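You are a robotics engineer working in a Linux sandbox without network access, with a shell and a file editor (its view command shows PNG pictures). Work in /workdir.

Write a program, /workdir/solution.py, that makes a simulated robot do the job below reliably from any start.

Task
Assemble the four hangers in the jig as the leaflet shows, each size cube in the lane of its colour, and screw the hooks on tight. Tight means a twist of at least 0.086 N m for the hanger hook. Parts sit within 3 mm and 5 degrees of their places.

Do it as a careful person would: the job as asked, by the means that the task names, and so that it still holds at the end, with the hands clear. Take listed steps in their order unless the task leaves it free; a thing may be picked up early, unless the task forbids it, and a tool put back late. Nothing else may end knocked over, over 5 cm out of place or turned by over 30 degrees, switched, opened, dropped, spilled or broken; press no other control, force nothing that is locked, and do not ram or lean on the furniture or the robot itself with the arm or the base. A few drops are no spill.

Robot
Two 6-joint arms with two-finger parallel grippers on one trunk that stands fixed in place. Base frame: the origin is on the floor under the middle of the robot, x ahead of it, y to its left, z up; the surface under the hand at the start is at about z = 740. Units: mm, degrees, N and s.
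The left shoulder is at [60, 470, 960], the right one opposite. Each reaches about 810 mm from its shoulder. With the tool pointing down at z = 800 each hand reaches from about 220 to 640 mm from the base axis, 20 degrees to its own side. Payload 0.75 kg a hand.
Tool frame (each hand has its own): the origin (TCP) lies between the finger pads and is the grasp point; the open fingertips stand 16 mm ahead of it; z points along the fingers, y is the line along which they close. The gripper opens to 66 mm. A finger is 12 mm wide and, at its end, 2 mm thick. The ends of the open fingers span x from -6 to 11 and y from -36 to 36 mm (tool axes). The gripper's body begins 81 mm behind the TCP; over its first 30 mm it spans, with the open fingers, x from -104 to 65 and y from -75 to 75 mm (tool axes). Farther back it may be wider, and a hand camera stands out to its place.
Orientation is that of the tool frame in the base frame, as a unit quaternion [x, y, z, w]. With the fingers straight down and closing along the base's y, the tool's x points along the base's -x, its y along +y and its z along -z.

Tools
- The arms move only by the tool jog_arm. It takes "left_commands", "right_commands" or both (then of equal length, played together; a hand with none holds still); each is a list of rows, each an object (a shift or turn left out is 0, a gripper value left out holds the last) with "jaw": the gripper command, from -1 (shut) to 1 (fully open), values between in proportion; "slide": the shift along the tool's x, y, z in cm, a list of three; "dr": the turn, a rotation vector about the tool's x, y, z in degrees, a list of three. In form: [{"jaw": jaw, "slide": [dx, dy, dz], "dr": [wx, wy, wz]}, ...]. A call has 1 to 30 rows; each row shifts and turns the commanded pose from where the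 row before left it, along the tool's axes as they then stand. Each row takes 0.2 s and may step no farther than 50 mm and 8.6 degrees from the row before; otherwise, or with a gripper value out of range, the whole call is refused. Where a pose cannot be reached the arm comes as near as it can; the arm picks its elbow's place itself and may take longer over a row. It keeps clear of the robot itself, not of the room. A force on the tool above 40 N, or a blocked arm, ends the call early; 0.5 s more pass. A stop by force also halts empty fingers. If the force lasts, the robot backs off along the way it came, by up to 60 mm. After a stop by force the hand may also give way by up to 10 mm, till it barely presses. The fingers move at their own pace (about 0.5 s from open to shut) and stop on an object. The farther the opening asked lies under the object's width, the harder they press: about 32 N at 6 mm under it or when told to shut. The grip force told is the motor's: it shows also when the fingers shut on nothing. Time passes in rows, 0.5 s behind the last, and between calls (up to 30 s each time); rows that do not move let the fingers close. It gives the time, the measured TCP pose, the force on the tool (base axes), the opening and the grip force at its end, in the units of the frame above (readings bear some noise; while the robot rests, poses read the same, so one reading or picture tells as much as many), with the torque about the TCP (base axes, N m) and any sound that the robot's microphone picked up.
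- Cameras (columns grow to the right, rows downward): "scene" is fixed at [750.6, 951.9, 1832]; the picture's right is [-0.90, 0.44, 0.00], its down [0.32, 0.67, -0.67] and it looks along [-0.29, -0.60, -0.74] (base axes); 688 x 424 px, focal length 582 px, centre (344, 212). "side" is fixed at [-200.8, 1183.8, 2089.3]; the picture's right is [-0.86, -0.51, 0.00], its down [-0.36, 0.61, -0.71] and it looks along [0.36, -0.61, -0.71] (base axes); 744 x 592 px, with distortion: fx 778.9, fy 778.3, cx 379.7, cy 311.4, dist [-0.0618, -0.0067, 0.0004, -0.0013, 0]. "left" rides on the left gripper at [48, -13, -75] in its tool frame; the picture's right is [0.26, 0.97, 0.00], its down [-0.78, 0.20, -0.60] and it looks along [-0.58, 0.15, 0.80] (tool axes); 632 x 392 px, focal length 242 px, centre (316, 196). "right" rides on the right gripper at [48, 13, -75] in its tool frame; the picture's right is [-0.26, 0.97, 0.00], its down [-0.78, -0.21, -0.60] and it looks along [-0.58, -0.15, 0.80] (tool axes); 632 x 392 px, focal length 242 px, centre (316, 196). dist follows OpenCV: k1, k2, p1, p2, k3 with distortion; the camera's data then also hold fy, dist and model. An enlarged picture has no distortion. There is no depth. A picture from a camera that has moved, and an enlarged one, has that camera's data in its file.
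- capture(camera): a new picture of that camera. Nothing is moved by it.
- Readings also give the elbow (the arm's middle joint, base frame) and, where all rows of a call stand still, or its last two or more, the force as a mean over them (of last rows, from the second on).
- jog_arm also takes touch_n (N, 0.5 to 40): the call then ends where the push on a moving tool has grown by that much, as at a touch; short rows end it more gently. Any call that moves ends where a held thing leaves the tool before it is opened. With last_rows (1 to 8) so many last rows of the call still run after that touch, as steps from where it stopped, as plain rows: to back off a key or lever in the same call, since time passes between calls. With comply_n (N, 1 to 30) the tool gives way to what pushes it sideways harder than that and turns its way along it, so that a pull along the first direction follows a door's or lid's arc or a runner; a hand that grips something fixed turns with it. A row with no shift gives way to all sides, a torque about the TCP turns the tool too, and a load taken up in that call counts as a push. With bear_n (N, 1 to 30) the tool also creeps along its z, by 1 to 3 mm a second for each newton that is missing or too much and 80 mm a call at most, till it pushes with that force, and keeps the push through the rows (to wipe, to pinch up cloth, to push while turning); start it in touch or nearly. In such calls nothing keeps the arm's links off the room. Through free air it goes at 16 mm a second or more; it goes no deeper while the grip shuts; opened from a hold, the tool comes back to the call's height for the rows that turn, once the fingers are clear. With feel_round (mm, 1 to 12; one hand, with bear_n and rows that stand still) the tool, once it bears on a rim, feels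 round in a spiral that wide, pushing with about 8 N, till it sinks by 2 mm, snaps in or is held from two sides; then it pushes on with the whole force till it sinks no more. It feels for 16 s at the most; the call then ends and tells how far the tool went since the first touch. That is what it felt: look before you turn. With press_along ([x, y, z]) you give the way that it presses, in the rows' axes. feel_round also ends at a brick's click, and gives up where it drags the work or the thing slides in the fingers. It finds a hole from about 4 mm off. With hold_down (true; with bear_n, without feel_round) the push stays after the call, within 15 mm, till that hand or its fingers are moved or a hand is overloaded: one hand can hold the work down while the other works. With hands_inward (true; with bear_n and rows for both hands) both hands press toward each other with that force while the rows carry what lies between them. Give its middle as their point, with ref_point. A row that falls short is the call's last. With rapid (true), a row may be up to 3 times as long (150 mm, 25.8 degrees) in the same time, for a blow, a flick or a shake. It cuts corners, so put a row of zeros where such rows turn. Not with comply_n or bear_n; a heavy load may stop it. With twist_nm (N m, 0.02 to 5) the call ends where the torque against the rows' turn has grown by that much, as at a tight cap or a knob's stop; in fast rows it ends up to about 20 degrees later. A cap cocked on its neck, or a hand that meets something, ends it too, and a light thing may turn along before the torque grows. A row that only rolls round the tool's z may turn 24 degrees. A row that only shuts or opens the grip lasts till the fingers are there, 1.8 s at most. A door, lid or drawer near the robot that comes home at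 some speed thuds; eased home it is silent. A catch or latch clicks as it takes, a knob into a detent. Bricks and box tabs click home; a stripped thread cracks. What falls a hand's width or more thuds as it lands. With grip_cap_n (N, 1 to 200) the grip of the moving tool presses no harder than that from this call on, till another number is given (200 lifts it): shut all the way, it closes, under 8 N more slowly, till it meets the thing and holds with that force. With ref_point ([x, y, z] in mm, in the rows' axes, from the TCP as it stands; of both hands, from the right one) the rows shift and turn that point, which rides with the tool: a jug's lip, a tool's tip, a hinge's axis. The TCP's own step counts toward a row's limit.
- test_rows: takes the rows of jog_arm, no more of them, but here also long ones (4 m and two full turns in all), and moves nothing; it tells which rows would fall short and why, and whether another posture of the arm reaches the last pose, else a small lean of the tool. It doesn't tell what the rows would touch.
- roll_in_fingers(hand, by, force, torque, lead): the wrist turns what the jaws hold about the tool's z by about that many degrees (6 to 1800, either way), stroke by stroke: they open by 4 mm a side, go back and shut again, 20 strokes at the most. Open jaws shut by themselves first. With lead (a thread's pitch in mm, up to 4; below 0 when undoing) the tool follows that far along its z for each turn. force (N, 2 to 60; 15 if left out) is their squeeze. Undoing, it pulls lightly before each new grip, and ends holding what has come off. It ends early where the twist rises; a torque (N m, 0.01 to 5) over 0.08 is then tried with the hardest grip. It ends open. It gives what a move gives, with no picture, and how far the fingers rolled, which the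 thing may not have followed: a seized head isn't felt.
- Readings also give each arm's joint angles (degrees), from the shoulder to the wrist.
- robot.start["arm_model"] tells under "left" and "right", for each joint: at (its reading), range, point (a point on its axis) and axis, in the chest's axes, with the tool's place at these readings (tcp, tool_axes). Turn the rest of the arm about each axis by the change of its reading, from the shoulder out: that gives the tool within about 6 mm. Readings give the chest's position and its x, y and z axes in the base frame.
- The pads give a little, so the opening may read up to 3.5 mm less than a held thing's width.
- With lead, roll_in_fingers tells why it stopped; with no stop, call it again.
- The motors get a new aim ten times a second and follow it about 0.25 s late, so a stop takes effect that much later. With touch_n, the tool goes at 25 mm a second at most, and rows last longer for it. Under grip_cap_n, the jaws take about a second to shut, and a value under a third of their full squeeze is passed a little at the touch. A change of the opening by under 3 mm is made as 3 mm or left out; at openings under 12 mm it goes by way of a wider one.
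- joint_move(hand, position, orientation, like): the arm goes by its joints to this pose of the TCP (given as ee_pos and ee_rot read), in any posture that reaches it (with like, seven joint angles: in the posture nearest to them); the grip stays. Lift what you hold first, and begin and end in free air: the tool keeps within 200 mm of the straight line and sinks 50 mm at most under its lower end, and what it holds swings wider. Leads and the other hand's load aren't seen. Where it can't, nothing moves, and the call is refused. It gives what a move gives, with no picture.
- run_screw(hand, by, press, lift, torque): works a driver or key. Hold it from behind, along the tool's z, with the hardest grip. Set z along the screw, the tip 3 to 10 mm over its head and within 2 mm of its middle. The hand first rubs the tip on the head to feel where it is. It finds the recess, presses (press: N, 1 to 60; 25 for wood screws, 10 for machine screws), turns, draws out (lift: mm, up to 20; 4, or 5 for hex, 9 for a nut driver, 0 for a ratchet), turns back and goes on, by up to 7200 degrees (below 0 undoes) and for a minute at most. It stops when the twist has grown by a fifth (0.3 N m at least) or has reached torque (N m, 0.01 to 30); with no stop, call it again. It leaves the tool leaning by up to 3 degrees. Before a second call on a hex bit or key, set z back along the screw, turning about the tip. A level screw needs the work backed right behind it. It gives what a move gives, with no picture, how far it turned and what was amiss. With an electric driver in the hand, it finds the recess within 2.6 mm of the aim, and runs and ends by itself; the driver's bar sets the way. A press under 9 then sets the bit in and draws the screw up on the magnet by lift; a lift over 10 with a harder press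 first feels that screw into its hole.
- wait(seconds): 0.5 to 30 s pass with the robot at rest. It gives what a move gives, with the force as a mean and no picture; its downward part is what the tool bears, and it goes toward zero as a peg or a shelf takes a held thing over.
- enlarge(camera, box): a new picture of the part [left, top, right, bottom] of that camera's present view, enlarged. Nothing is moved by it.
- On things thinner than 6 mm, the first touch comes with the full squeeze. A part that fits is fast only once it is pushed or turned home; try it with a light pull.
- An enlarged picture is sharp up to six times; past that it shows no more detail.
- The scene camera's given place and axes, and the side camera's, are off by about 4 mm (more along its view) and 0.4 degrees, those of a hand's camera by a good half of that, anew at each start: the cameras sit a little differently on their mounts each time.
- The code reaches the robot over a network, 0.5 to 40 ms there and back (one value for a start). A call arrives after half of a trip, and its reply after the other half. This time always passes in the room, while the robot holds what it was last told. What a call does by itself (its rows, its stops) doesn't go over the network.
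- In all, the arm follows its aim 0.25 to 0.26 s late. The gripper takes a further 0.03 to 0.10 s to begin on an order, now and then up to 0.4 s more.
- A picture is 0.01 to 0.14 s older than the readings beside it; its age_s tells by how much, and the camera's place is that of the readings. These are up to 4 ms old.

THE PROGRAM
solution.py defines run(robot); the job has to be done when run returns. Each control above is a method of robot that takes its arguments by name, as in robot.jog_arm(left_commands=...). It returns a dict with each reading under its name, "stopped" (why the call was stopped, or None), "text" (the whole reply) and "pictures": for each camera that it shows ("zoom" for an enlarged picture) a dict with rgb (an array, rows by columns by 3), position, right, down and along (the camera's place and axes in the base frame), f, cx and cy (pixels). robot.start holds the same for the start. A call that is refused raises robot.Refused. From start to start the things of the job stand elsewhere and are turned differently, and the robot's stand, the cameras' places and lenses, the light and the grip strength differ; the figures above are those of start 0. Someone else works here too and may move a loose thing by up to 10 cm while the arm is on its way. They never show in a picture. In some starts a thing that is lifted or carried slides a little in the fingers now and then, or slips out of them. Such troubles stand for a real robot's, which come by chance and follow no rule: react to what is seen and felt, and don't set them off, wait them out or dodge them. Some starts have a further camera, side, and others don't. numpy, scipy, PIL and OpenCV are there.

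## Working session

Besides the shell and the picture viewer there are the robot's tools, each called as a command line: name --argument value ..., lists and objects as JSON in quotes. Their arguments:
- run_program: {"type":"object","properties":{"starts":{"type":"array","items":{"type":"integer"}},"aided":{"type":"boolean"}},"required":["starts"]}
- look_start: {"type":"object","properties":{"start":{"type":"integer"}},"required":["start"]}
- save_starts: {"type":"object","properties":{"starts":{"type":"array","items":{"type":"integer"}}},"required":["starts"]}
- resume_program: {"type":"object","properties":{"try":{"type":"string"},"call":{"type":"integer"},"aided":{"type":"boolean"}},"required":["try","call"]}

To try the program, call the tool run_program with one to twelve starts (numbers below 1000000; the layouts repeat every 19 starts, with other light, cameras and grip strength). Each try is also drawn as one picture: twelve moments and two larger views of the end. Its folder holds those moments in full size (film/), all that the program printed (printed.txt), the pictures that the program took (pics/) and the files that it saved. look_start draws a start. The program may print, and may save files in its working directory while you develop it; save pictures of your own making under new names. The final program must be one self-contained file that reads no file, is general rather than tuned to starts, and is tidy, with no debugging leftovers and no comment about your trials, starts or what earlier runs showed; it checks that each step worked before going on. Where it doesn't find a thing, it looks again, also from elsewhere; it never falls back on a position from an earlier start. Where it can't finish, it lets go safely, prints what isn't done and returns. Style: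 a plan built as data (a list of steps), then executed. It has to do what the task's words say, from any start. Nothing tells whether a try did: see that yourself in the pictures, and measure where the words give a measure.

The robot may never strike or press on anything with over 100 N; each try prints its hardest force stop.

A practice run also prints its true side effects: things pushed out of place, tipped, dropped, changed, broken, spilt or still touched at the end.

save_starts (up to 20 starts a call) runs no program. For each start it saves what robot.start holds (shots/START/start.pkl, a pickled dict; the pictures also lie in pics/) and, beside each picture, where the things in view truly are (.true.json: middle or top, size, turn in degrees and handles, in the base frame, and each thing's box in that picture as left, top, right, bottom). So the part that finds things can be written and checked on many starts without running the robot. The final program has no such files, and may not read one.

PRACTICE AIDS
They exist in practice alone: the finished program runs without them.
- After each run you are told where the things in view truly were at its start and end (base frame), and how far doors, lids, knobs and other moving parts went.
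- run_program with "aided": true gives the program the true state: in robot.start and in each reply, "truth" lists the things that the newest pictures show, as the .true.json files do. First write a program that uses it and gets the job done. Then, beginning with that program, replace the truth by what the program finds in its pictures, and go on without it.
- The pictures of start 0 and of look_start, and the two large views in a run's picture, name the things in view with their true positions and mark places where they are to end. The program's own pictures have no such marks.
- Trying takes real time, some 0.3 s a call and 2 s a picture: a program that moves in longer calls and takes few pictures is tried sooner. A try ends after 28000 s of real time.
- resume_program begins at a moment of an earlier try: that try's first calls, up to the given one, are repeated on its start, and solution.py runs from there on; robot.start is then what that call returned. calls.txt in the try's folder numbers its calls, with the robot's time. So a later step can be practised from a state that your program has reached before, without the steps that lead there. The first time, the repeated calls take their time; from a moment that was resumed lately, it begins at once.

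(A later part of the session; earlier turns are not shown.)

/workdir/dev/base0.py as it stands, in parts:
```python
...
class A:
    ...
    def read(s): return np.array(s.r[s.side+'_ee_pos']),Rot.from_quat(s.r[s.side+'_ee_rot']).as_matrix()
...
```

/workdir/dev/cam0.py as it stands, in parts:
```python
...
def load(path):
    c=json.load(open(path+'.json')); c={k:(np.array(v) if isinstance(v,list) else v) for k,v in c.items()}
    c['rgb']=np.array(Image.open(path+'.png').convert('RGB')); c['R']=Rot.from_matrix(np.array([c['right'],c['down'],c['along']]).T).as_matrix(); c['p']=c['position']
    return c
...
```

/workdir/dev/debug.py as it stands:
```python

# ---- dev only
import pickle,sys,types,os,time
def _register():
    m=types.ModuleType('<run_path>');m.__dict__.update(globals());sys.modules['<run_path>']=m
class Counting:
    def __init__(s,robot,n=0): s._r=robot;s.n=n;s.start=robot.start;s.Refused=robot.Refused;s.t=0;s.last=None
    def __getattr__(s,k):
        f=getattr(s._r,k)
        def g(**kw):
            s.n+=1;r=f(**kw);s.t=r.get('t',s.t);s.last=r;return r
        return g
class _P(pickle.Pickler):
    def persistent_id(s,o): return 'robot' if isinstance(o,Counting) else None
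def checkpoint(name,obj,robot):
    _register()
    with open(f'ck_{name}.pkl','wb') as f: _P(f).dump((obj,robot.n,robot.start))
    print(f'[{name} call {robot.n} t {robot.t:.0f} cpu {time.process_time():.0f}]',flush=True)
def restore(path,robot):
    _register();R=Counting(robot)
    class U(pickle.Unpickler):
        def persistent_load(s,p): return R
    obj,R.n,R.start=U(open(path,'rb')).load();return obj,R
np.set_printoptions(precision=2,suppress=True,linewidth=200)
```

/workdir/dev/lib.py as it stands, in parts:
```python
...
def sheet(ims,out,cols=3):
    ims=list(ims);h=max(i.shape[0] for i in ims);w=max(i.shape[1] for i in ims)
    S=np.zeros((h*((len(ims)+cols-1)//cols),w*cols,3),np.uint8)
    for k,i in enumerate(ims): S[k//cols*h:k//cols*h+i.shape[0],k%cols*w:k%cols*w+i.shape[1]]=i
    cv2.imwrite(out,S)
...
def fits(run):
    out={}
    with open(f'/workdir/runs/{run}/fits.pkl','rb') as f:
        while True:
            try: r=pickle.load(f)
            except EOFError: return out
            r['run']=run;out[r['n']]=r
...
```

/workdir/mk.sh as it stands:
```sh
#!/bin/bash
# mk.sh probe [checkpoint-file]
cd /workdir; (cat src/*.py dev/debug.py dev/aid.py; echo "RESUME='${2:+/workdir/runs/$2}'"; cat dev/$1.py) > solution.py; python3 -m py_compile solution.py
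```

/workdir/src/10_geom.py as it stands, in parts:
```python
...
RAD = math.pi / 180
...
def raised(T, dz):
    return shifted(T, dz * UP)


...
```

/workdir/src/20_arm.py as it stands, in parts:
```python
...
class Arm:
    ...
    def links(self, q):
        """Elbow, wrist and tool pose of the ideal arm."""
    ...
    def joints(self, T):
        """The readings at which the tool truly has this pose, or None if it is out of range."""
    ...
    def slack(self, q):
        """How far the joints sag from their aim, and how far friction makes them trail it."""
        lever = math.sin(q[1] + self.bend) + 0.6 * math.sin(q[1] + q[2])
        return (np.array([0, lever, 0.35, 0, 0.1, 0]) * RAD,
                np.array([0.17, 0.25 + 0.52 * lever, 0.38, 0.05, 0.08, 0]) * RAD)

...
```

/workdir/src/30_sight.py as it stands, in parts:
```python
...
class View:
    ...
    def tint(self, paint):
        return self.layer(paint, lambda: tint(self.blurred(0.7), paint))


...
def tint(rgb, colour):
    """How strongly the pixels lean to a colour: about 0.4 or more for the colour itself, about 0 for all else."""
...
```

View /tmp/s.png

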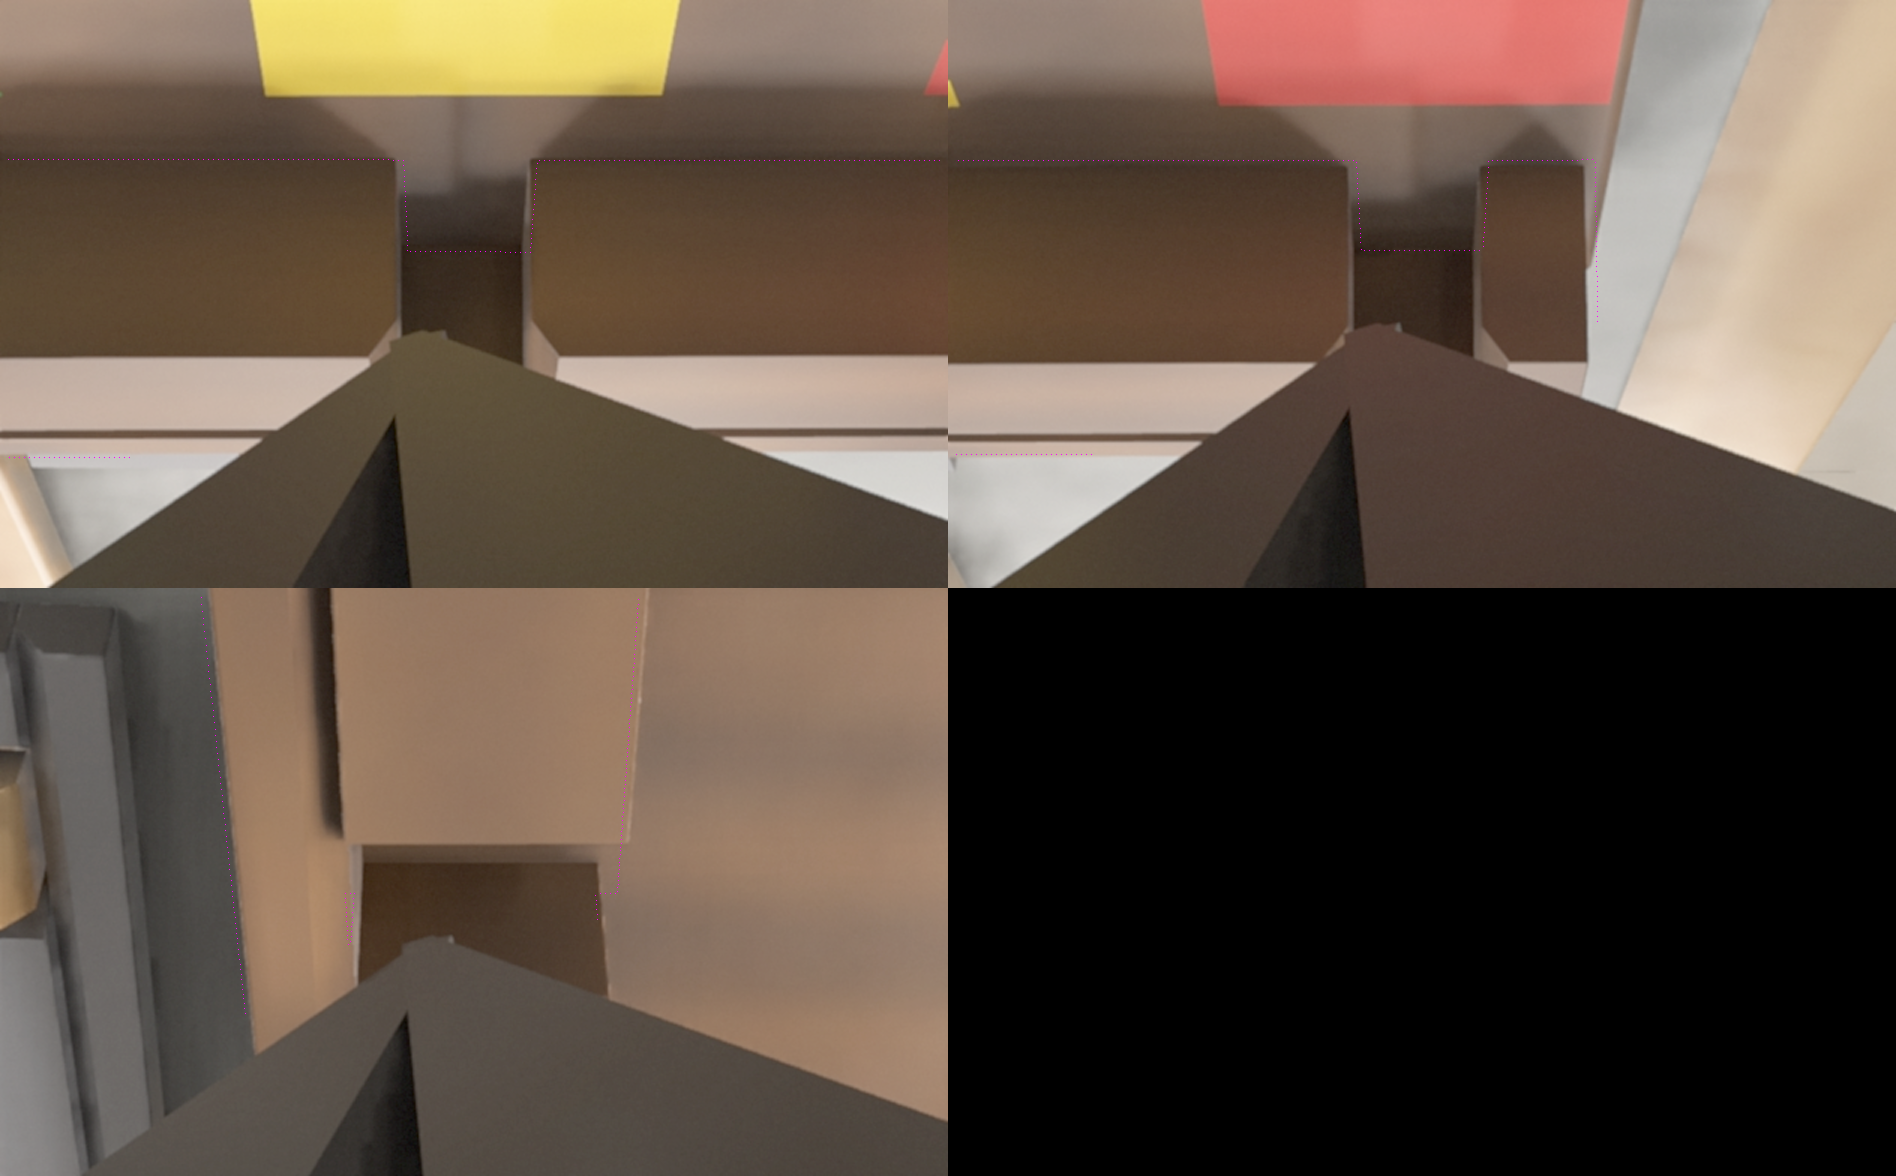

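```bash
cd /workdir; cat >> dev/lib.py <<'E'
def load_ck(path):
    import types
    m=types.ModuleType('<run_path>');m.__dict__.update(globals());sys.modules['<run_path>']=m
    class U(pickle.Unpickler):
        def persistent_load(s,p): return None
    (job,done),n,start=U(open('/workdir/runs/'+path,'rb')).load();return job
E
cat > /tmp/a.py <<'E'
exec(open('/workdir/dev/lib.py').read())
job=load_ck('020_start0/ck_jig.pkl');L=job.cell.left;F=fits('020_start0')
T=F[262]['sights'][0]['fingers'][0];print(T)
print(L.limits.T/RAD,L.errors[:6]/RAD,L.errors[6:12],L.upper,L.fore,L.hand,L.bend/RAD)
for dz in (0,-10,-21): q=L.joints(raised(T,dz));print(q/RAD,L.links(q)[0],L.links(q)[1],np.array(L.slack(q))/RAD)
E
python3 /tmp/a.py; cat > dev/probe8.py <<'E'
def run(robot):
    print(robot.start['text'])
    for k in range(3):
        r=robot.jog_arm(left_commands=[{'slide':[-.21,0,.21]},{},{}]);print(r['text'][:700])
E
./mk.sh probe8
```

```text
[[ -0.39   0.84   0.38 560.2 ]
 [  0.59   0.55  -0.59 -31.11]
 [ -0.7   -0.01  -0.71 866.69]
 [  0.     0.     0.     1.  ]]
[[-170.   -99.    24.  -170.    12.  -170. ]
 [ 170.    68.5  173.   170.   121.   170. ]] [-0.78 -0.36 -0.46  1.42  1.26 -2.32] [-0.02 -0.41 -3.72  0.54 -3.16  1.35] 305.8100227265287 300.06760904836096 199.7146714690736 11.221150641768112
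[ 42.88  55.34  49.11  17.33  32.97 -23.7 ] [ 265.58  279.07 1081.67] [ 478.51   81.34 1006.8 ] [[0.   1.5  0.35 0.   0.1  0.  ]
 [0.17 1.03 0.38 0.05 0.08 0.  ]]
[ 42.88  56.09  49.6   17.94  31.8  -24.43] [ 266.74  278.   1077.96] [478.42  81.41 996.82] [[0.   1.5  0.35 0.   0.1  0.  ]
 [0.17 1.03 0.38 0.05 0.08 0.  ]]
[ 42.88  56.98  50.01  18.63  30.57 -25.25] [ 268.06  276.77 1073.55] [478.33  81.5  985.83] [[0.   1.5  0.35 0.   0.1  0.  ]
 [0.17 1.03 0.38 0.05 0.08 0.  ]]
```

resume_program --try "020_start0" --call 107 --aided true

```text
start 0: the program ran to its end; ended at 203 s after 3 calls; force stops 0; side effects: hg bar2 is still touched; picture: runs/022_start0/film.png
truly, at the start (base frame, mm): hanger jig middle [454.0, -40.0, 771.0], turned -88.0 degrees; hanger bar middle [435.0, 283.0, 799.0], turned -90.0 degrees; hanger yoke middle [435.0, -323.0, 781.0], turned -90.0 degrees; red size cube middle [382.0, 469.0, 748.0], turned 131.0 degrees; hanger bar middle [490.0, 283.0, 799.0], turned -90.0 degrees; hanger yoke middle [490.0, -323.0, 781.0], turned -90.0 degrees; yellow size cube middle [395.0, 380.0, 760.0], turned -56.0 degrees; hanger bar middle [545.0, 283.0, 799.0], turned -90.0 degrees; hanger yoke middle [545.0, -323.0, 781.0], turned -90.0 degrees; green size cube middle [389.0, 310.0, 760.0], turned -170.0 degrees; hanger bar middle [600.0, 283.0, 799.0], turned -90.0 degrees; hanger yoke middle [600.0, -323.0, 781.0], turned -90.0 degrees; blue size cube middle [359.0, 398.0, 760.0], turned 12.0 degrees; hanger hook middle [355.0, -225.0, 789.0], turned 0.0 degrees; hanger hook middle [355.0, -293.0, 789.0], turned 0.0 degrees; hanger hook middle [355.0, -361.0, 789.0], turned 0.0 degrees
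truly, at the end (base frame, mm): hanger jig middle [454.0, -40.0, 771.0], turned -88.0 degrees; hanger bar middle [435.0, 283.0, 799.0], turned -90.0 degrees; hanger yoke middle [435.0, -323.0, 781.0], turned -90.0 degrees; red size cube middle [382.0, 469.0, 748.0], turned 131.0 degrees; hanger bar middle [490.0, 283.0, 799.0], turned -90.0 degrees; hanger yoke middle [490.0, -323.0, 781.0], turned -90.0 degrees; yellow size cube middle [395.0, 380.0, 760.0], turned -56.0 degrees; hanger bar middle [564.0, -36.0, 813.0], turned -88.0 degrees; hanger yoke middle [545.0, -323.0, 781.0], turned -90.0 degrees; green size cube middle [389.0, 310.0, 760.0], turned -170.0 degrees; hanger bar middle [600.0, 283.0, 799.0], turned -90.0 degrees; hanger yoke middle [600.0, -323.0, 781.0], turned -90.0 degrees; blue size cube middle [359.0, 398.0, 760.0], turned 12.0 degrees; hanger hook middle [355.0, -225.0, 789.0], turned 0.0 degrees; hanger hook middle [355.0, -293.0, 789.0], turned 0.0 degrees; hanger hook middle [355.0, -361.0, 789.0], turned 0.0 degrees
0.04, 0.002]
right_ft_force: [0.5, -0.9, -0.4]
right_moment: [-0.01, 0.0, 0.04]
right_finger_gap: 66.1
right_gripper_force: 0.1
right_joint angles: [7.9, -18.5, 0.0, 115.4, -4.6, 83.6, 9.5]
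right_elbow: [22.1, -475.1, 1262.8]
left joints allow a turn about the tool's z of: [150.0, -200.0]
chest position: [-0.1, -0.1, 960.0]
chest axes: [[1.0, 0.0, 0.0001], [0.0, 1.0, 0.0], [-0.0001, 0.0, 1.0]]
t: 201.0
left_ee_pos: [558.6, -36.7, 847.0]
left_ee_rot: [0.427, 0.818, -0.185, 0.337]
left_ft_force: [-7.5, 6.2, 5.7]
left_mean force: [-5.73, 5.53, 4.96]
left_moment: [-0.05, 0.07, 0.06]
left_finger_gap: 3.8
left_gripper_force: 32.4
left_joint angles: [42.8, 57.2, 0.0, 49.1, 18.8, 30.7, -24.8]
left_elbow: [269.2, 277.1, 1072.0]
right_ee_pos: [317.3, -450.2, 1028.4]
right_ee_rot: [0.01, 0.999, -0.04, 0.002]
right_ft_force: [0.1, -0.1, -0.3]
right_mean force: [0.65, -0.05, 0.46]
right_moment: [-0.03, -0.03, 0.01]
right_finger_gap: 66.1
right_gripper_force: 0.0
right_joint angles: [7.9, -18.5, 0.0, 115.4, -4.6, 83.6, 9.5]
right_elbow: [22.1, -475.1, 1262.8]
left joints allow a turn about the 
t: 202.2
left_ee_pos: [561.3, -36.7, 847.0]
left_ee_rot: [0.424, 0.821, -0.185, 0.335]
left_ft_force: [-8.2, 7.8, 6.4]
left_mean force: [-7.69, 8.03, 5.99]
left_moment: [-0.08, 0.25, 0.04]
left_finger_gap: 3.8
left_gripper_force: 31.5
left_joint angles: [42.7, 57.9, 0.0, 47.6, 18.4, 31.7, -23.9]
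left_elbow: [269.9, 276.0, 1069.1]
right_ee_pos: [317.3, -450.2, 1028.4]
right_ee_rot: [0.01, 0.999, -0.04, 0.002]
right_ft_force: [-0.4, 0.2, -0.4]
right_mean force: [0.15, 0.01, -0.03]
right_moment: [0.02, -0.01, 0.02]
right_finger_gap: 66.1
right_gripper_force: 0.0
right_joint angles: [7.9, -18.5, 0.0, 115.4, -4.6, 83.6, 9.5]
right_elbow: [22.1, -475.1, 1262.8]
left joints allow a turn about the t
t: 203.3
left_ee_pos: [564.8, -37.1, 847.0]
left_ee_rot: [0.419, 0.823, -0.185, 0.335]
left_ft_force: [-9.1, 10.0, 8.1]
left_mean force: [-10.39, 11.18, 8.14]
left_moment: [-0.14, 0.25, 0.01]
left_finger_gap: 4.1
left_gripper_force: 32.2
left_joint angles: [42.5, 58.8, 0.0, 45.8, 17.8, 32.5, -22.9]
left_elbow: [271.9, 276.1, 1064.0]
right_ee_pos: [317.3, -450.2, 1028.4]
right_ee_rot: [0.01, 0.999, -0.04, 0.002]
right_ft_force: [0.1, 0.8, -0.3]
right_mean force: [0.72, 0.25, -0.11]
right_moment: [0.0, 0.0, 0.01]
right_finger_gap: 66.1
right_gripper_force: 0.0
right_joint angles: [7.9, -18.5, 0.0, 115.4, -4.6, 83.6, 9.5]
right_elbow: [22.1, -475.1, 1262.8]
left joints allow a turn about the to
```

```bash
cd /workdir; head -12 runs/022_start0/printed.txt; grep -n "peck\|down" runs/020_start0/printed.txt
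```

```text
t: 199.9
left_ee_pos: [556.0, -40.0, 857.4]
left_ee_rot: [0.436, 0.81, -0.184, 0.347]
left_ft_force: [-1.5, -0.9, 7.0]
left_moment: [0.15, -0.01, -0.01]
left_finger_gap: 3.8
left_gripper_force: 31.9
left_joint angles: [43.1, 56.0, 0.0, 50.0, 19.2, 29.9, -26.3]
left_elbow: [266.1, 277.0, 1077.9]
right_ee_pos: [317.3, -450.2, 1028.4]
right_ee_rot: [0.01, 0.999, -0.04, 0.002]
right_ft_force: [0.5, -0.9, -0.4]
227:  197  103 f261    peck 0 -5.1 [ 0.    0.    0.53 -0.66 -0.17 -0.53] [-0.2 -0.3  1.3]
230:  200  107 f262    down 8.2 [ 1.6 -2.3  5. ]
```

```bash
cd /workdir; grep -v "spot hook" runs/020_start7/printed.txt | head -30 | cut -c1-150; ls runs/020_start7/pics | grep left.png | tr '\n' ' '; cat > /tmp/a.py <<'E'
exec(open('/workdir/dev/lib.py').read())
fs=sorted(glob.glob('/workdir/runs/020_start7/pics/*_left.png'))[10:16]
ims=[]
for f in fs:
    im=cv2.imread(f);ims.append(im)
im=ims[2];t=tint(cv2.GaussianBlur(im[...,::-1].astype(np.float32),(0,0),.7),'yellow');ims[-1]=cv2.cvtColor((t*500).clip(0,255).astype(np.uint8),cv2.COLOR_GRAY2BGR)
sheet(ims,'/tmp/s.png',3)
E
python3 /tmp/a.py
```

```text
   91   39 f32 misfits [2.5 1.9 2.8 1.9 1.  1.1 0.9 0.8 5.2 3.8 4.6 3.5 2.2 5.1 2.9 1.3]
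[calibrate call 39 t 91 cpu 8]
   95   42 f33    spot bar [507.   225.01 752.  ] 0.81 131
   95   42 f34    spot bar [450.   273.01 752.  ] 0.71 125
   95   42 f35    spot bar [447.   255.01 752.  ] 0.7 121
   95   42 f36    spot bar [504.   237.01 752.  ] 0.81 112
   99   46 f39    spot cube red [284.17 252.75 760.  ] 319.02706166519783 [0. 0. 1.]
   99   47 f42    spot cube yellow [469.22  10.   774.2 ] 341.887366757408 False
   99   48 f45    spot cube yellow [367.03  -8.74 774.2 ] 260.18028873666117 False
   99   49 f48    spot cube green [464.97   5.94 774.2 ] 675.6640594342316 False
   99   50 f51    spot cube green [361.59 231.31 760.  ] 271.18730102595873 [0. 0. 1.]
   99   51 f54    spot cube blue [512.34  -3.14 774.2 ] 744.6949729321859 False
   99   52 f57    spot cube blue [244.81 159.84 748.  ] 281.14252930367365 [-0.  0.  1.]
  107   59 f60    spot cube yellow [396.38 -13.28 774.2 ] 800.3208761103451 False
  113   64 f63    spot cube yellow [1383.15  215.79  748.  ] 465.4444774277508 False
  122   69 f66    spot cube yellow [ 711.13 -423.62  748.  ] 257.7625180790201 False
  122   70 f69    spot cube yellow [1446.4   529.98  748.  ] 200.38526341691613 False
  122   71 f72    spot cube yellow [1292.79 -641.06  748.  ] 398.7140875868499 False
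  130   75 f73    spot yoke [ 501.6 -373.3  752. ] 0.82 101
  130   75 f74    spot yoke [ 444.6 -370.3  752. ] 0.8 96
  130   75 f75    spot yoke [ 393.6 -367.3  752. ] 0.85 88
  130   75 f76    spot yoke [ 444.6 -394.3  752. ] 0.64 56
  134   77 f114 bench [475.56 248.43   0.  ] -2.8800515519020125 missing [('cube', 'yellow')]
[survey call 77 t 134 cpu 15]
  134   77 f114 jig costs [0.12 1.52 1.7  1.85 2.2  2.16 3.66 2.4   inf]
[jig call 77 t 134 cpu 16]
  134   77 f114 bar blue: left from [447.94 275.66 751.55] to [528.39 -73.59 766.2 ] tilt 53 52 cost 2.11
  146   82 f115    measure bar [ 1.   -1.99  0.3 ] [ 0.    0.1  -0.16] 0.29 331
  155   86 f116    spot bar [503.94 223.66 752.  ] 0.76 80
  155   86 f116 TROUBLE bar_blue the bar has been moved
000_left.png 030_left.png 033_left.png 035_left.png 038_left.png 041_left.png 043_left.png 046_left.png 048_left.png 053_left.png 057_left.png 067_left.png 069_left.png 071_left.png 075_left.png 077_left.png 081_left.png 083_left.png 100_left.png 105_left.png 110_left.png 113_left.png 
```

View /tmp/s.png

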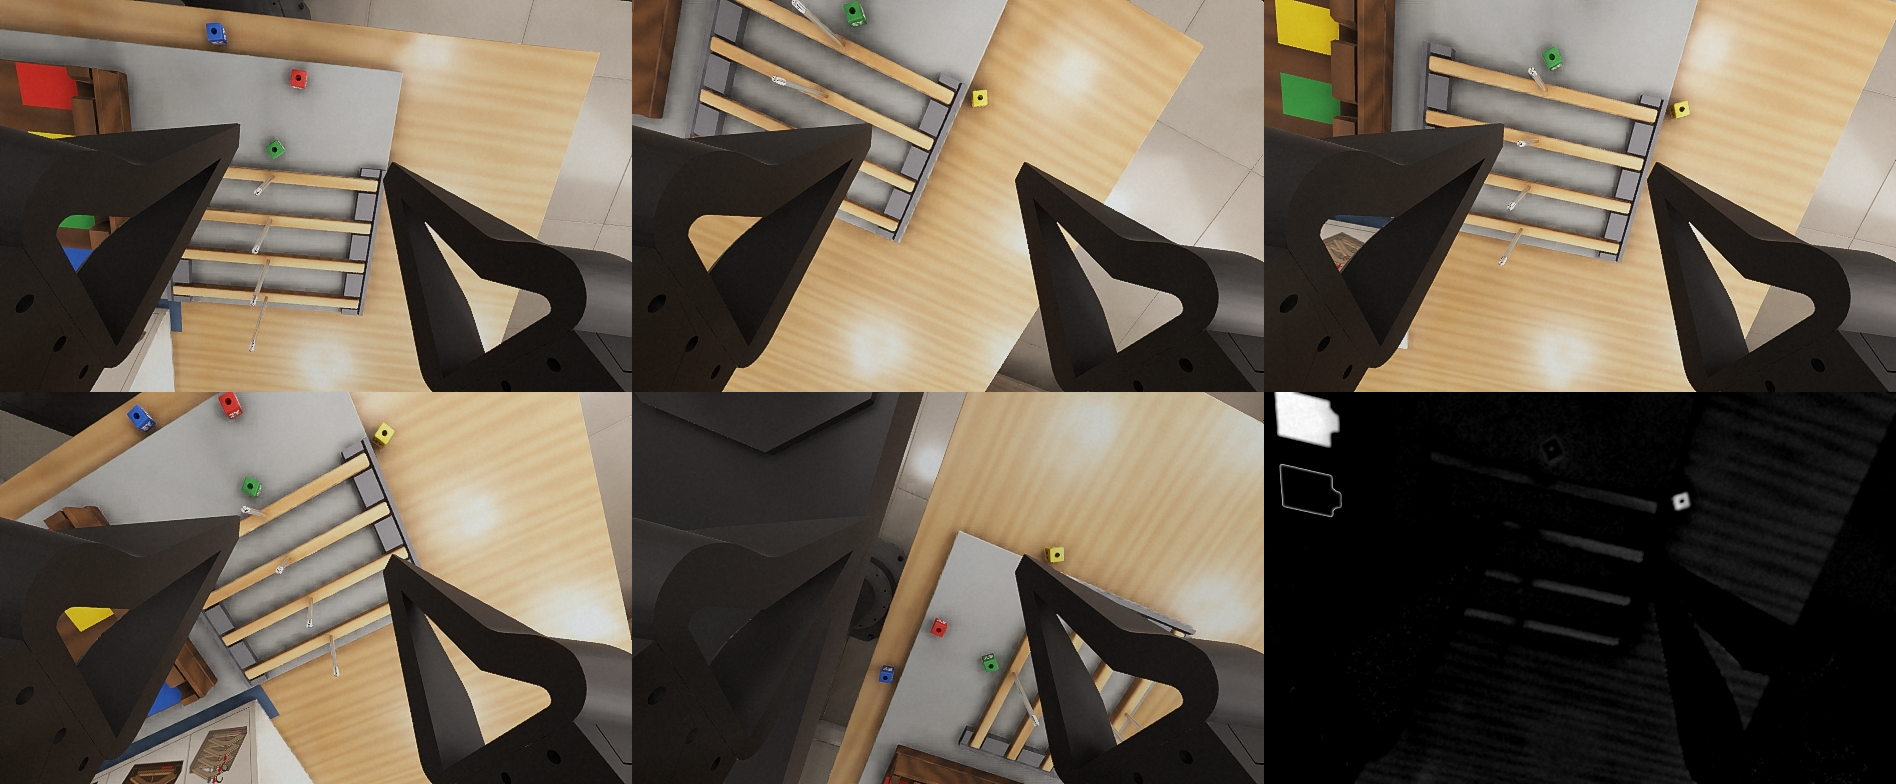

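```bash
cd /workdir; wc -l src/*.py dev/*.py; cat mk.sh; cat src/00*.py src/10_geom.py src/15_shapes.py
```

```text
   136 src/10_geom.py
   173 src/15_shapes.py
   186 src/20_arm.py
   231 src/30_sight.py
   142 src/35_find.py
    55 src/40_calib.py
   117 src/50_cell.py
   149 src/60_plan.py
   197 src/65_eyes.py
   193 src/70_hands.py
    90 src/80_job.py
    22 dev/aid.py
    83 dev/aided.py
    71 dev/arm1.py
    41 dev/base0.py
    19 dev/cam0.py
    24 dev/debug.py
    22 dev/full.py
    28 dev/kin0.py
    95 dev/lib.py
    19 dev/plot.py
    79 dev/pnp0.py
     5 dev/probe1.py
    74 dev/probe2.py
    39 dev/probe3.py
    22 dev/probe4.py
    17 dev/probe5.py
    31 dev/probe6.py
     9 dev/probe7.py
     4 dev/probe8.py
  2373 total
#!/bin/bash
# mk.sh probe [checkpoint-file]
cd /workdir; (cat src/*.py dev/debug.py dev/aid.py; echo "RESUME='${2:+/workdir/runs/$2}'"; cat dev/$1.py) > solution.py; python3 -m py_compile solution.py
import math
from dataclasses import dataclass
from functools import lru_cache
from itertools import islice, product

import cv2
import numpy as np
from scipy.optimize import least_squares
from scipy.spatial.transform import Rotation

RAD = math.pi / 180
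UP = np.array([0.0, 0.0, 1.0])


class Trouble(Exception):
    """A step did not work out; it may be tried again."""


# ---------------------------------------------------------------- geometry

def rot_x(a):
    c, s = math.cos(a), math.sin(a)
    return np.array([[1, 0, 0], [0, c, -s], [0, s, c]])


def rot_y(a):
    c, s = math.cos(a), math.sin(a)
    return np.array([[c, 0, s], [0, 1, 0], [-s, 0, c]])


def rot_z(a):
    c, s = math.cos(a), math.sin(a)
    return np.array([[c, -s, 0], [s, c, 0], [0, 0, 1]])


def rot_of(vector):
    return cv2.Rodrigues(np.asarray(vector, float))[0]


def rotvec(R):
    return Rotation.from_matrix(R).as_rotvec()


def pose(R=None, p=(0, 0, 0)):
    T = np.eye(4)
    if R is not None:
        T[:3, :3] = R
    T[:3, 3] = p
    return T


def flat_pose(p, yaw):
    return pose(rot_z(yaw), p)


def inv(T):
    return pose(T[:3, :3].T, -T[:3, :3].T @ T[:3, 3])


def apply(T, points):
    return np.asarray(points, float) @ T[:3, :3].T + T[:3, 3]


def shifted(T, d):
    """T moved by d, in the axes of the frame that T is given in."""
    return pose(T[:3, :3], T[:3, 3] + d)


def raised(T, dz):
    return shifted(T, dz * UP)


def nudged(T, x):
    """T moved by x[:3] and turned by x[3:] about its own origin, in its own axes."""
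    return T @ pose(rot_of(x[3:6]), x[:3])


def turned_about(T, point, angle):
    """T turned about the vertical through the point."""
    R = rot_z(angle)
    return pose(R, point - R @ point) @ T


def between(A, B, s):
    turn = rotvec(A[:3, :3].T @ B[:3, :3])
    return pose(A[:3, :3] @ rot_of(s * turn), (1 - s) * A[:3, 3] + s * B[:3, 3])


def gap(A, B):
    """Distance and angle between two poses."""
    return np.linalg.norm(A[:3, 3] - B[:3, 3]), np.linalg.norm(rotvec(A[:3, :3].T @ B[:3, :3]))


def yaw_of(T):
    return math.atan2(T[1, 0], T[0, 0])


def wrap(a, period=2 * math.pi):
    return (a + period / 2) % period - period / 2


def unit(v):
    return v / (np.linalg.norm(v, axis=-1, keepdims=True) + 1e-12)


def ramp(value, low, high):
    return np.clip((value - low) / (high - low), 0, 1)


def spins(count):
    return [pose(rot_z(2 * math.pi * k / count)) for k in range(count)]


def degrees(first, last, step):
    return np.arange(first, last + 0.1, step) * RAD


def hand_axes(heading, tilt, roll=0.0):
    """Fingers down, then tilted to point towards the heading. The camera is on the low side."""
    return rot_z(heading) @ rot_y(math.pi - tilt) @ rot_z(roll)


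def slopes(function, x):
    here = function(x)
    return np.array([function(x + d) - here for d in np.eye(len(x)) * 1e-6]).T / 1e-6


def camera_pose(picture):
    axes = np.array([picture['right'], picture['down'], picture['along']]).T
    return pose(Rotation.from_matrix(axes).as_matrix(), picture['position'])


def eased(steps):
    """Shares of a way, for a move of about that many full steps that starts and ends gently."""
    count = 1 + int(1.5 * steps)
    return (1 - np.cos(np.arange(1, count + 1) * math.pi / count)) / 2


# ---------------------------------------------------------------- shapes

COLOURS = ('red', 'yellow', 'green', 'blue')
LANES = dict(zip(COLOURS, (-105.0, -35.0, 35.0, 105.0)))    # across the jig; its y runs along the lanes
LABELS = np.array([[-119.8, -59.25, 0], [-49.75, -59.6, 0], [20.35, -58.85, 0], [90.4, -58.75, 0]])
TABLE_Z, TRAY_Z, FLOOR_Z = 740.0, 752.0, 766.2
BLOCK_TOP = 24.0        # this and the next heights are above the jig's floor
BAR_TOP, YOKE_TOP, CUBE_TOP, STUD_TOP = 12.0, 70.0, 86.0, 94.0
LOOP_TOP, THREAD, PITCH = 73.0, 4.5, 0.8        # of a hook: the middle of its topmost wire, how far it screws down


@dataclass
class Piece:
    """A convex piece of a thing: the hull of its corners, padded by a radius."""
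    corners: np.ndarray
    radius: float = 0.0
    paint: str = ''

    def moved(self, T):
        return Piece(apply(T, self.corners), self.radius, self.paint)


def box(x, y, z, radius=0.0, paint=''):
    corners = np.array([[a, b, c] for a in x for b in y for c in z], float)
    return Piece(corners - radius * np.sign(corners - corners.mean(0)), radius, paint)


def rod(a, b, radius, paint='chrome'):
    return Piece(np.array([a, b], float), radius, paint)


def ring(radius, z, sides=24):
    a = np.arange(sides) * 2 * math.pi / sides
    return np.c_[radius * np.cos(a), radius * np.sin(a), np.full(sides, z)]


def yoke_pieces():
    stations = np.array([[0, 34, 58], [13, 32.3, 58], [30, 30, 54], [52, 20.2, 44.2], [75, 10, 34], [97.5, 0, 24],
                         [121, 0, 13.5], [125, 0, 9]])      # along it, underside, top
    return [Piece(np.array([[x, side * s[0], z] for x in (-7, 7) for s in pair for z in s[1:]]), 0, 'wood')
            for side in (-1, 1) for pair in zip(stations, stations[1:])] + [Piece(ring(3.2, 58), 0, 'hole')]


def cube_pieces(colour=''):
    return [box((-8, 8), (-8, 8), (-8, 8), 1.45, colour), Piece(ring(3.2, 8), 0, 'hole'), Piece(ring(3.2, -8)[::-1], 0, 'hole')]


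def hook_pieces():
    loop = [(20.4 * math.cos(a), 0, 52.3 + 20.4 * math.sin(a)) for a in (35.3 * np.arange(8) - 56) * RAD]
    wire = [(0, 0, 18), (0, 0, 27.4)] + loop
    return ([Piece(np.r_[ring(6.5, 0), ring(6.5, 14.8)], 0, 'chrome'), Piece(np.r_[ring(6.5, 14.8), ring(3, 18)], 0, 'cone')]
            + [rod(a, b, 1.83) for a, b in zip(wire, wire[1:])])


def bench_pieces():
    """The table, the tray with its racks, the leaflet and the bin, from the middle of the bars' rack."""
    racks = [box((-102, 102), (y + 103 * side, y + 135 * side), (TRAY_Z, TRAY_Z + 14))
             for y in (0, -606) for side in (-1, 1)]
    leaflet = [box((x, 330), (-590, -125), (TABLE_Z, z)) for x, z in ((104, 754), (120, 790), (140, 850), (180, 920), (230, 1010))]
    return [box((-212, 103), (-744, 138), (TABLE_Z - 20, TRAY_Z)), box((-258, 700), (-950, 600), (0, TABLE_Z)),
            box((-10, 400), (-950, -768), (TABLE_Z, 812)), box((-258, 700), (-1000, -945), (0, 1500))] + racks + leaflet


def jig_pieces():
    gaps = [-124.5] + [x + d for x in LANES.values() for d in (-7.5, 7.5)] + [124.5]
    ends = [box(x, y, (0, BLOCK_TOP)) for side in (-1, 1)
            for x, y in [((-124.5, 124.5), (127 * side, 134 * side))]
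            + [(pair, (104 * side, 126 * side)) for pair in zip(gaps[::2], gaps[1::2])]]
    return [box((-128, 128), (-135, 135), (TRAY_Z - FLOOR_Z, 0))] + ends


# A part's origin is on its axis, at its foot; a cube's is in its middle.
SHAPES = {
    'bar': [box((-7, 7), (y - 29, y + 29), (0, BAR_TOP), 2.2, 'wood') for y in np.linspace(-96, 96, 5)]
           + [rod((0, 0, BAR_TOP), (0, 0, STUD_TOP - 10), 2.5),
              Piece(np.r_[ring(2.5, STUD_TOP - 10), ring(2.5, STUD_TOP)], 0, 'thread')],
    'yoke': yoke_pieces(),
    'cube': cube_pieces(),
    'hook': hook_pieces(),
    'jig': jig_pieces(),
    'bench': bench_pieces(),
}
PATCHES = [box((x - 21, x + 21), (30, 90), (0,), 0, colour) for colour, x in LANES.items()]


def grid(x, y, z, spacing):
    axes = [np.linspace(*span, 2 + int((span[1] - span[0]) / spacing)) for span in (x, y, z)]
    points = np.stack(np.meshgrid(*axes), -1).reshape(-1, 3)
    return points[((points == points.min(0)) | (points == points.max(0))).any(1)]


def finger_section(back):
    """A finger's extent along the tool's x, and outward from the pad's tip, that far behind its end."""
    return (max(-3 - 0.35 * back, -28), min(7.5 + 0.28 * back, 28)), (0.1 * back, min(2 + 0.42 * back, 27))


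def finger_pieces(opening):
    backs = (0, 2, 4, 7, 10, 14, 19, 25, 32, 40, 50, 62, 75)
    slices = [(finger_section(b)[0], (0.1 * a, finger_section(b)[1][1]), (16 - b, 16 - a)) for a, b in zip(backs, backs[1:])]
    return [box(x, side * (opening / 2 + np.array(y)), z) for side in (-1, 1)
            for x, y, z in slices + [((-28, 24), (7, 48), (-80, -50))]]


@lru_cache(None)
def hand_points(opening):
    """Points on the fingers and on the body of a hand, in the tool frame."""
    fingers = [(x, side * (opening / 2 + y), 16 - back) for side in (-1, 1)
               for back in (0, 4, 9, 15, 22, 30, 40, 52, 64, 76, 88)
               for x in np.linspace(*finger_section(back)[0], 3 + back // 12) for y in finger_section(back)[1]]
    return np.r_[fingers, HAND_BODY]


HAND_BODY = np.r_[grid((-24, 26), (-78, 78), (-114, -79), 17), grid((28, 67), (-25, 25), (-96, -72), 14),
                  grid((-106, -40), (-24, 24), (-135, -79), 24), grid((-38, 38), (-34, 34), (-235, -130), 26)]


@lru_cache(None)
def part_points(kind):
    """Points on a part, in its own frame."""
    points = []
    for piece in SHAPES[kind]:
        low, high = piece.corners.min(0) - piece.radius, piece.corners.max(0) + piece.radius
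        points.append(piece.corners if kind in ('yoke', 'hook') else grid(*zip(low, high), 16))
    return np.unique(np.concatenate(points), axis=0)


@dataclass(eq=False)
class Thing:
    kind: str
    pose: np.ndarray
    colour: str = ''
    pieces: list = None

    def __post_init__(self):
        self.pieces = self.pieces or (cube_pieces(self.colour) if self.colour else SHAPES[self.kind])

    @property
    def place(self):
        return self.pose[:3, 3]


class Obstacles:
    """The boxes round the pieces of some things."""

    def __init__(self, things):
        found = [(thing.pose, piece.corners.min(0) - piece.radius, piece.corners.max(0) + piece.radius)
                 for thing in things for piece in thing.pieces]
        self.axes = np.array([T[:3, :3] for T, _, _ in found])
        self.middles = np.array([apply(T, (low + high) / 2) for T, low, high in found])
        self.halves = np.array([(high - low) / 2 for _, low, high in found])

    def local(self, points, chosen=slice(None)):
        return (points[None] - self.middles[chosen, None]) @ self.axes[chosen]

    def clearance(self, points, enough=40.0):
        """The least distance of the points from the boxes; below zero if one is inside."""
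        low, high = points.min(0) - enough, points.max(0) + enough
        spans = np.einsum('bij,bj->bi', abs(self.axes), self.halves)
        near = ((self.middles + spans > low) & (self.middles - spans < high)).all(1)
        if not near.any():
            return enough
        beyond = abs(self.local(points, near)) - self.halves[near, None]
        return min(enough, (np.linalg.norm(np.maximum(beyond, 0), axis=2) + np.minimum(beyond.max(2), 0)).min())

    def hide(self, eye, points):
        """Which of the points cannot be seen from the eye."""
        start = self.local(eye[None])
        way = self.local(points) - start + 1e-9
        a, b = (-self.halves[:, None] - start) / way, (self.halves[:, None] - start) / way
        enter, leave = np.minimum(a, b).max(2), np.maximum(a, b).min(2)
        return ((enter < leave) & (leave > 0) & (enter < 1 - 2 / np.linalg.norm(way, axis=2))).any(0)cat: 'src/00*.py': No such file or directory
```

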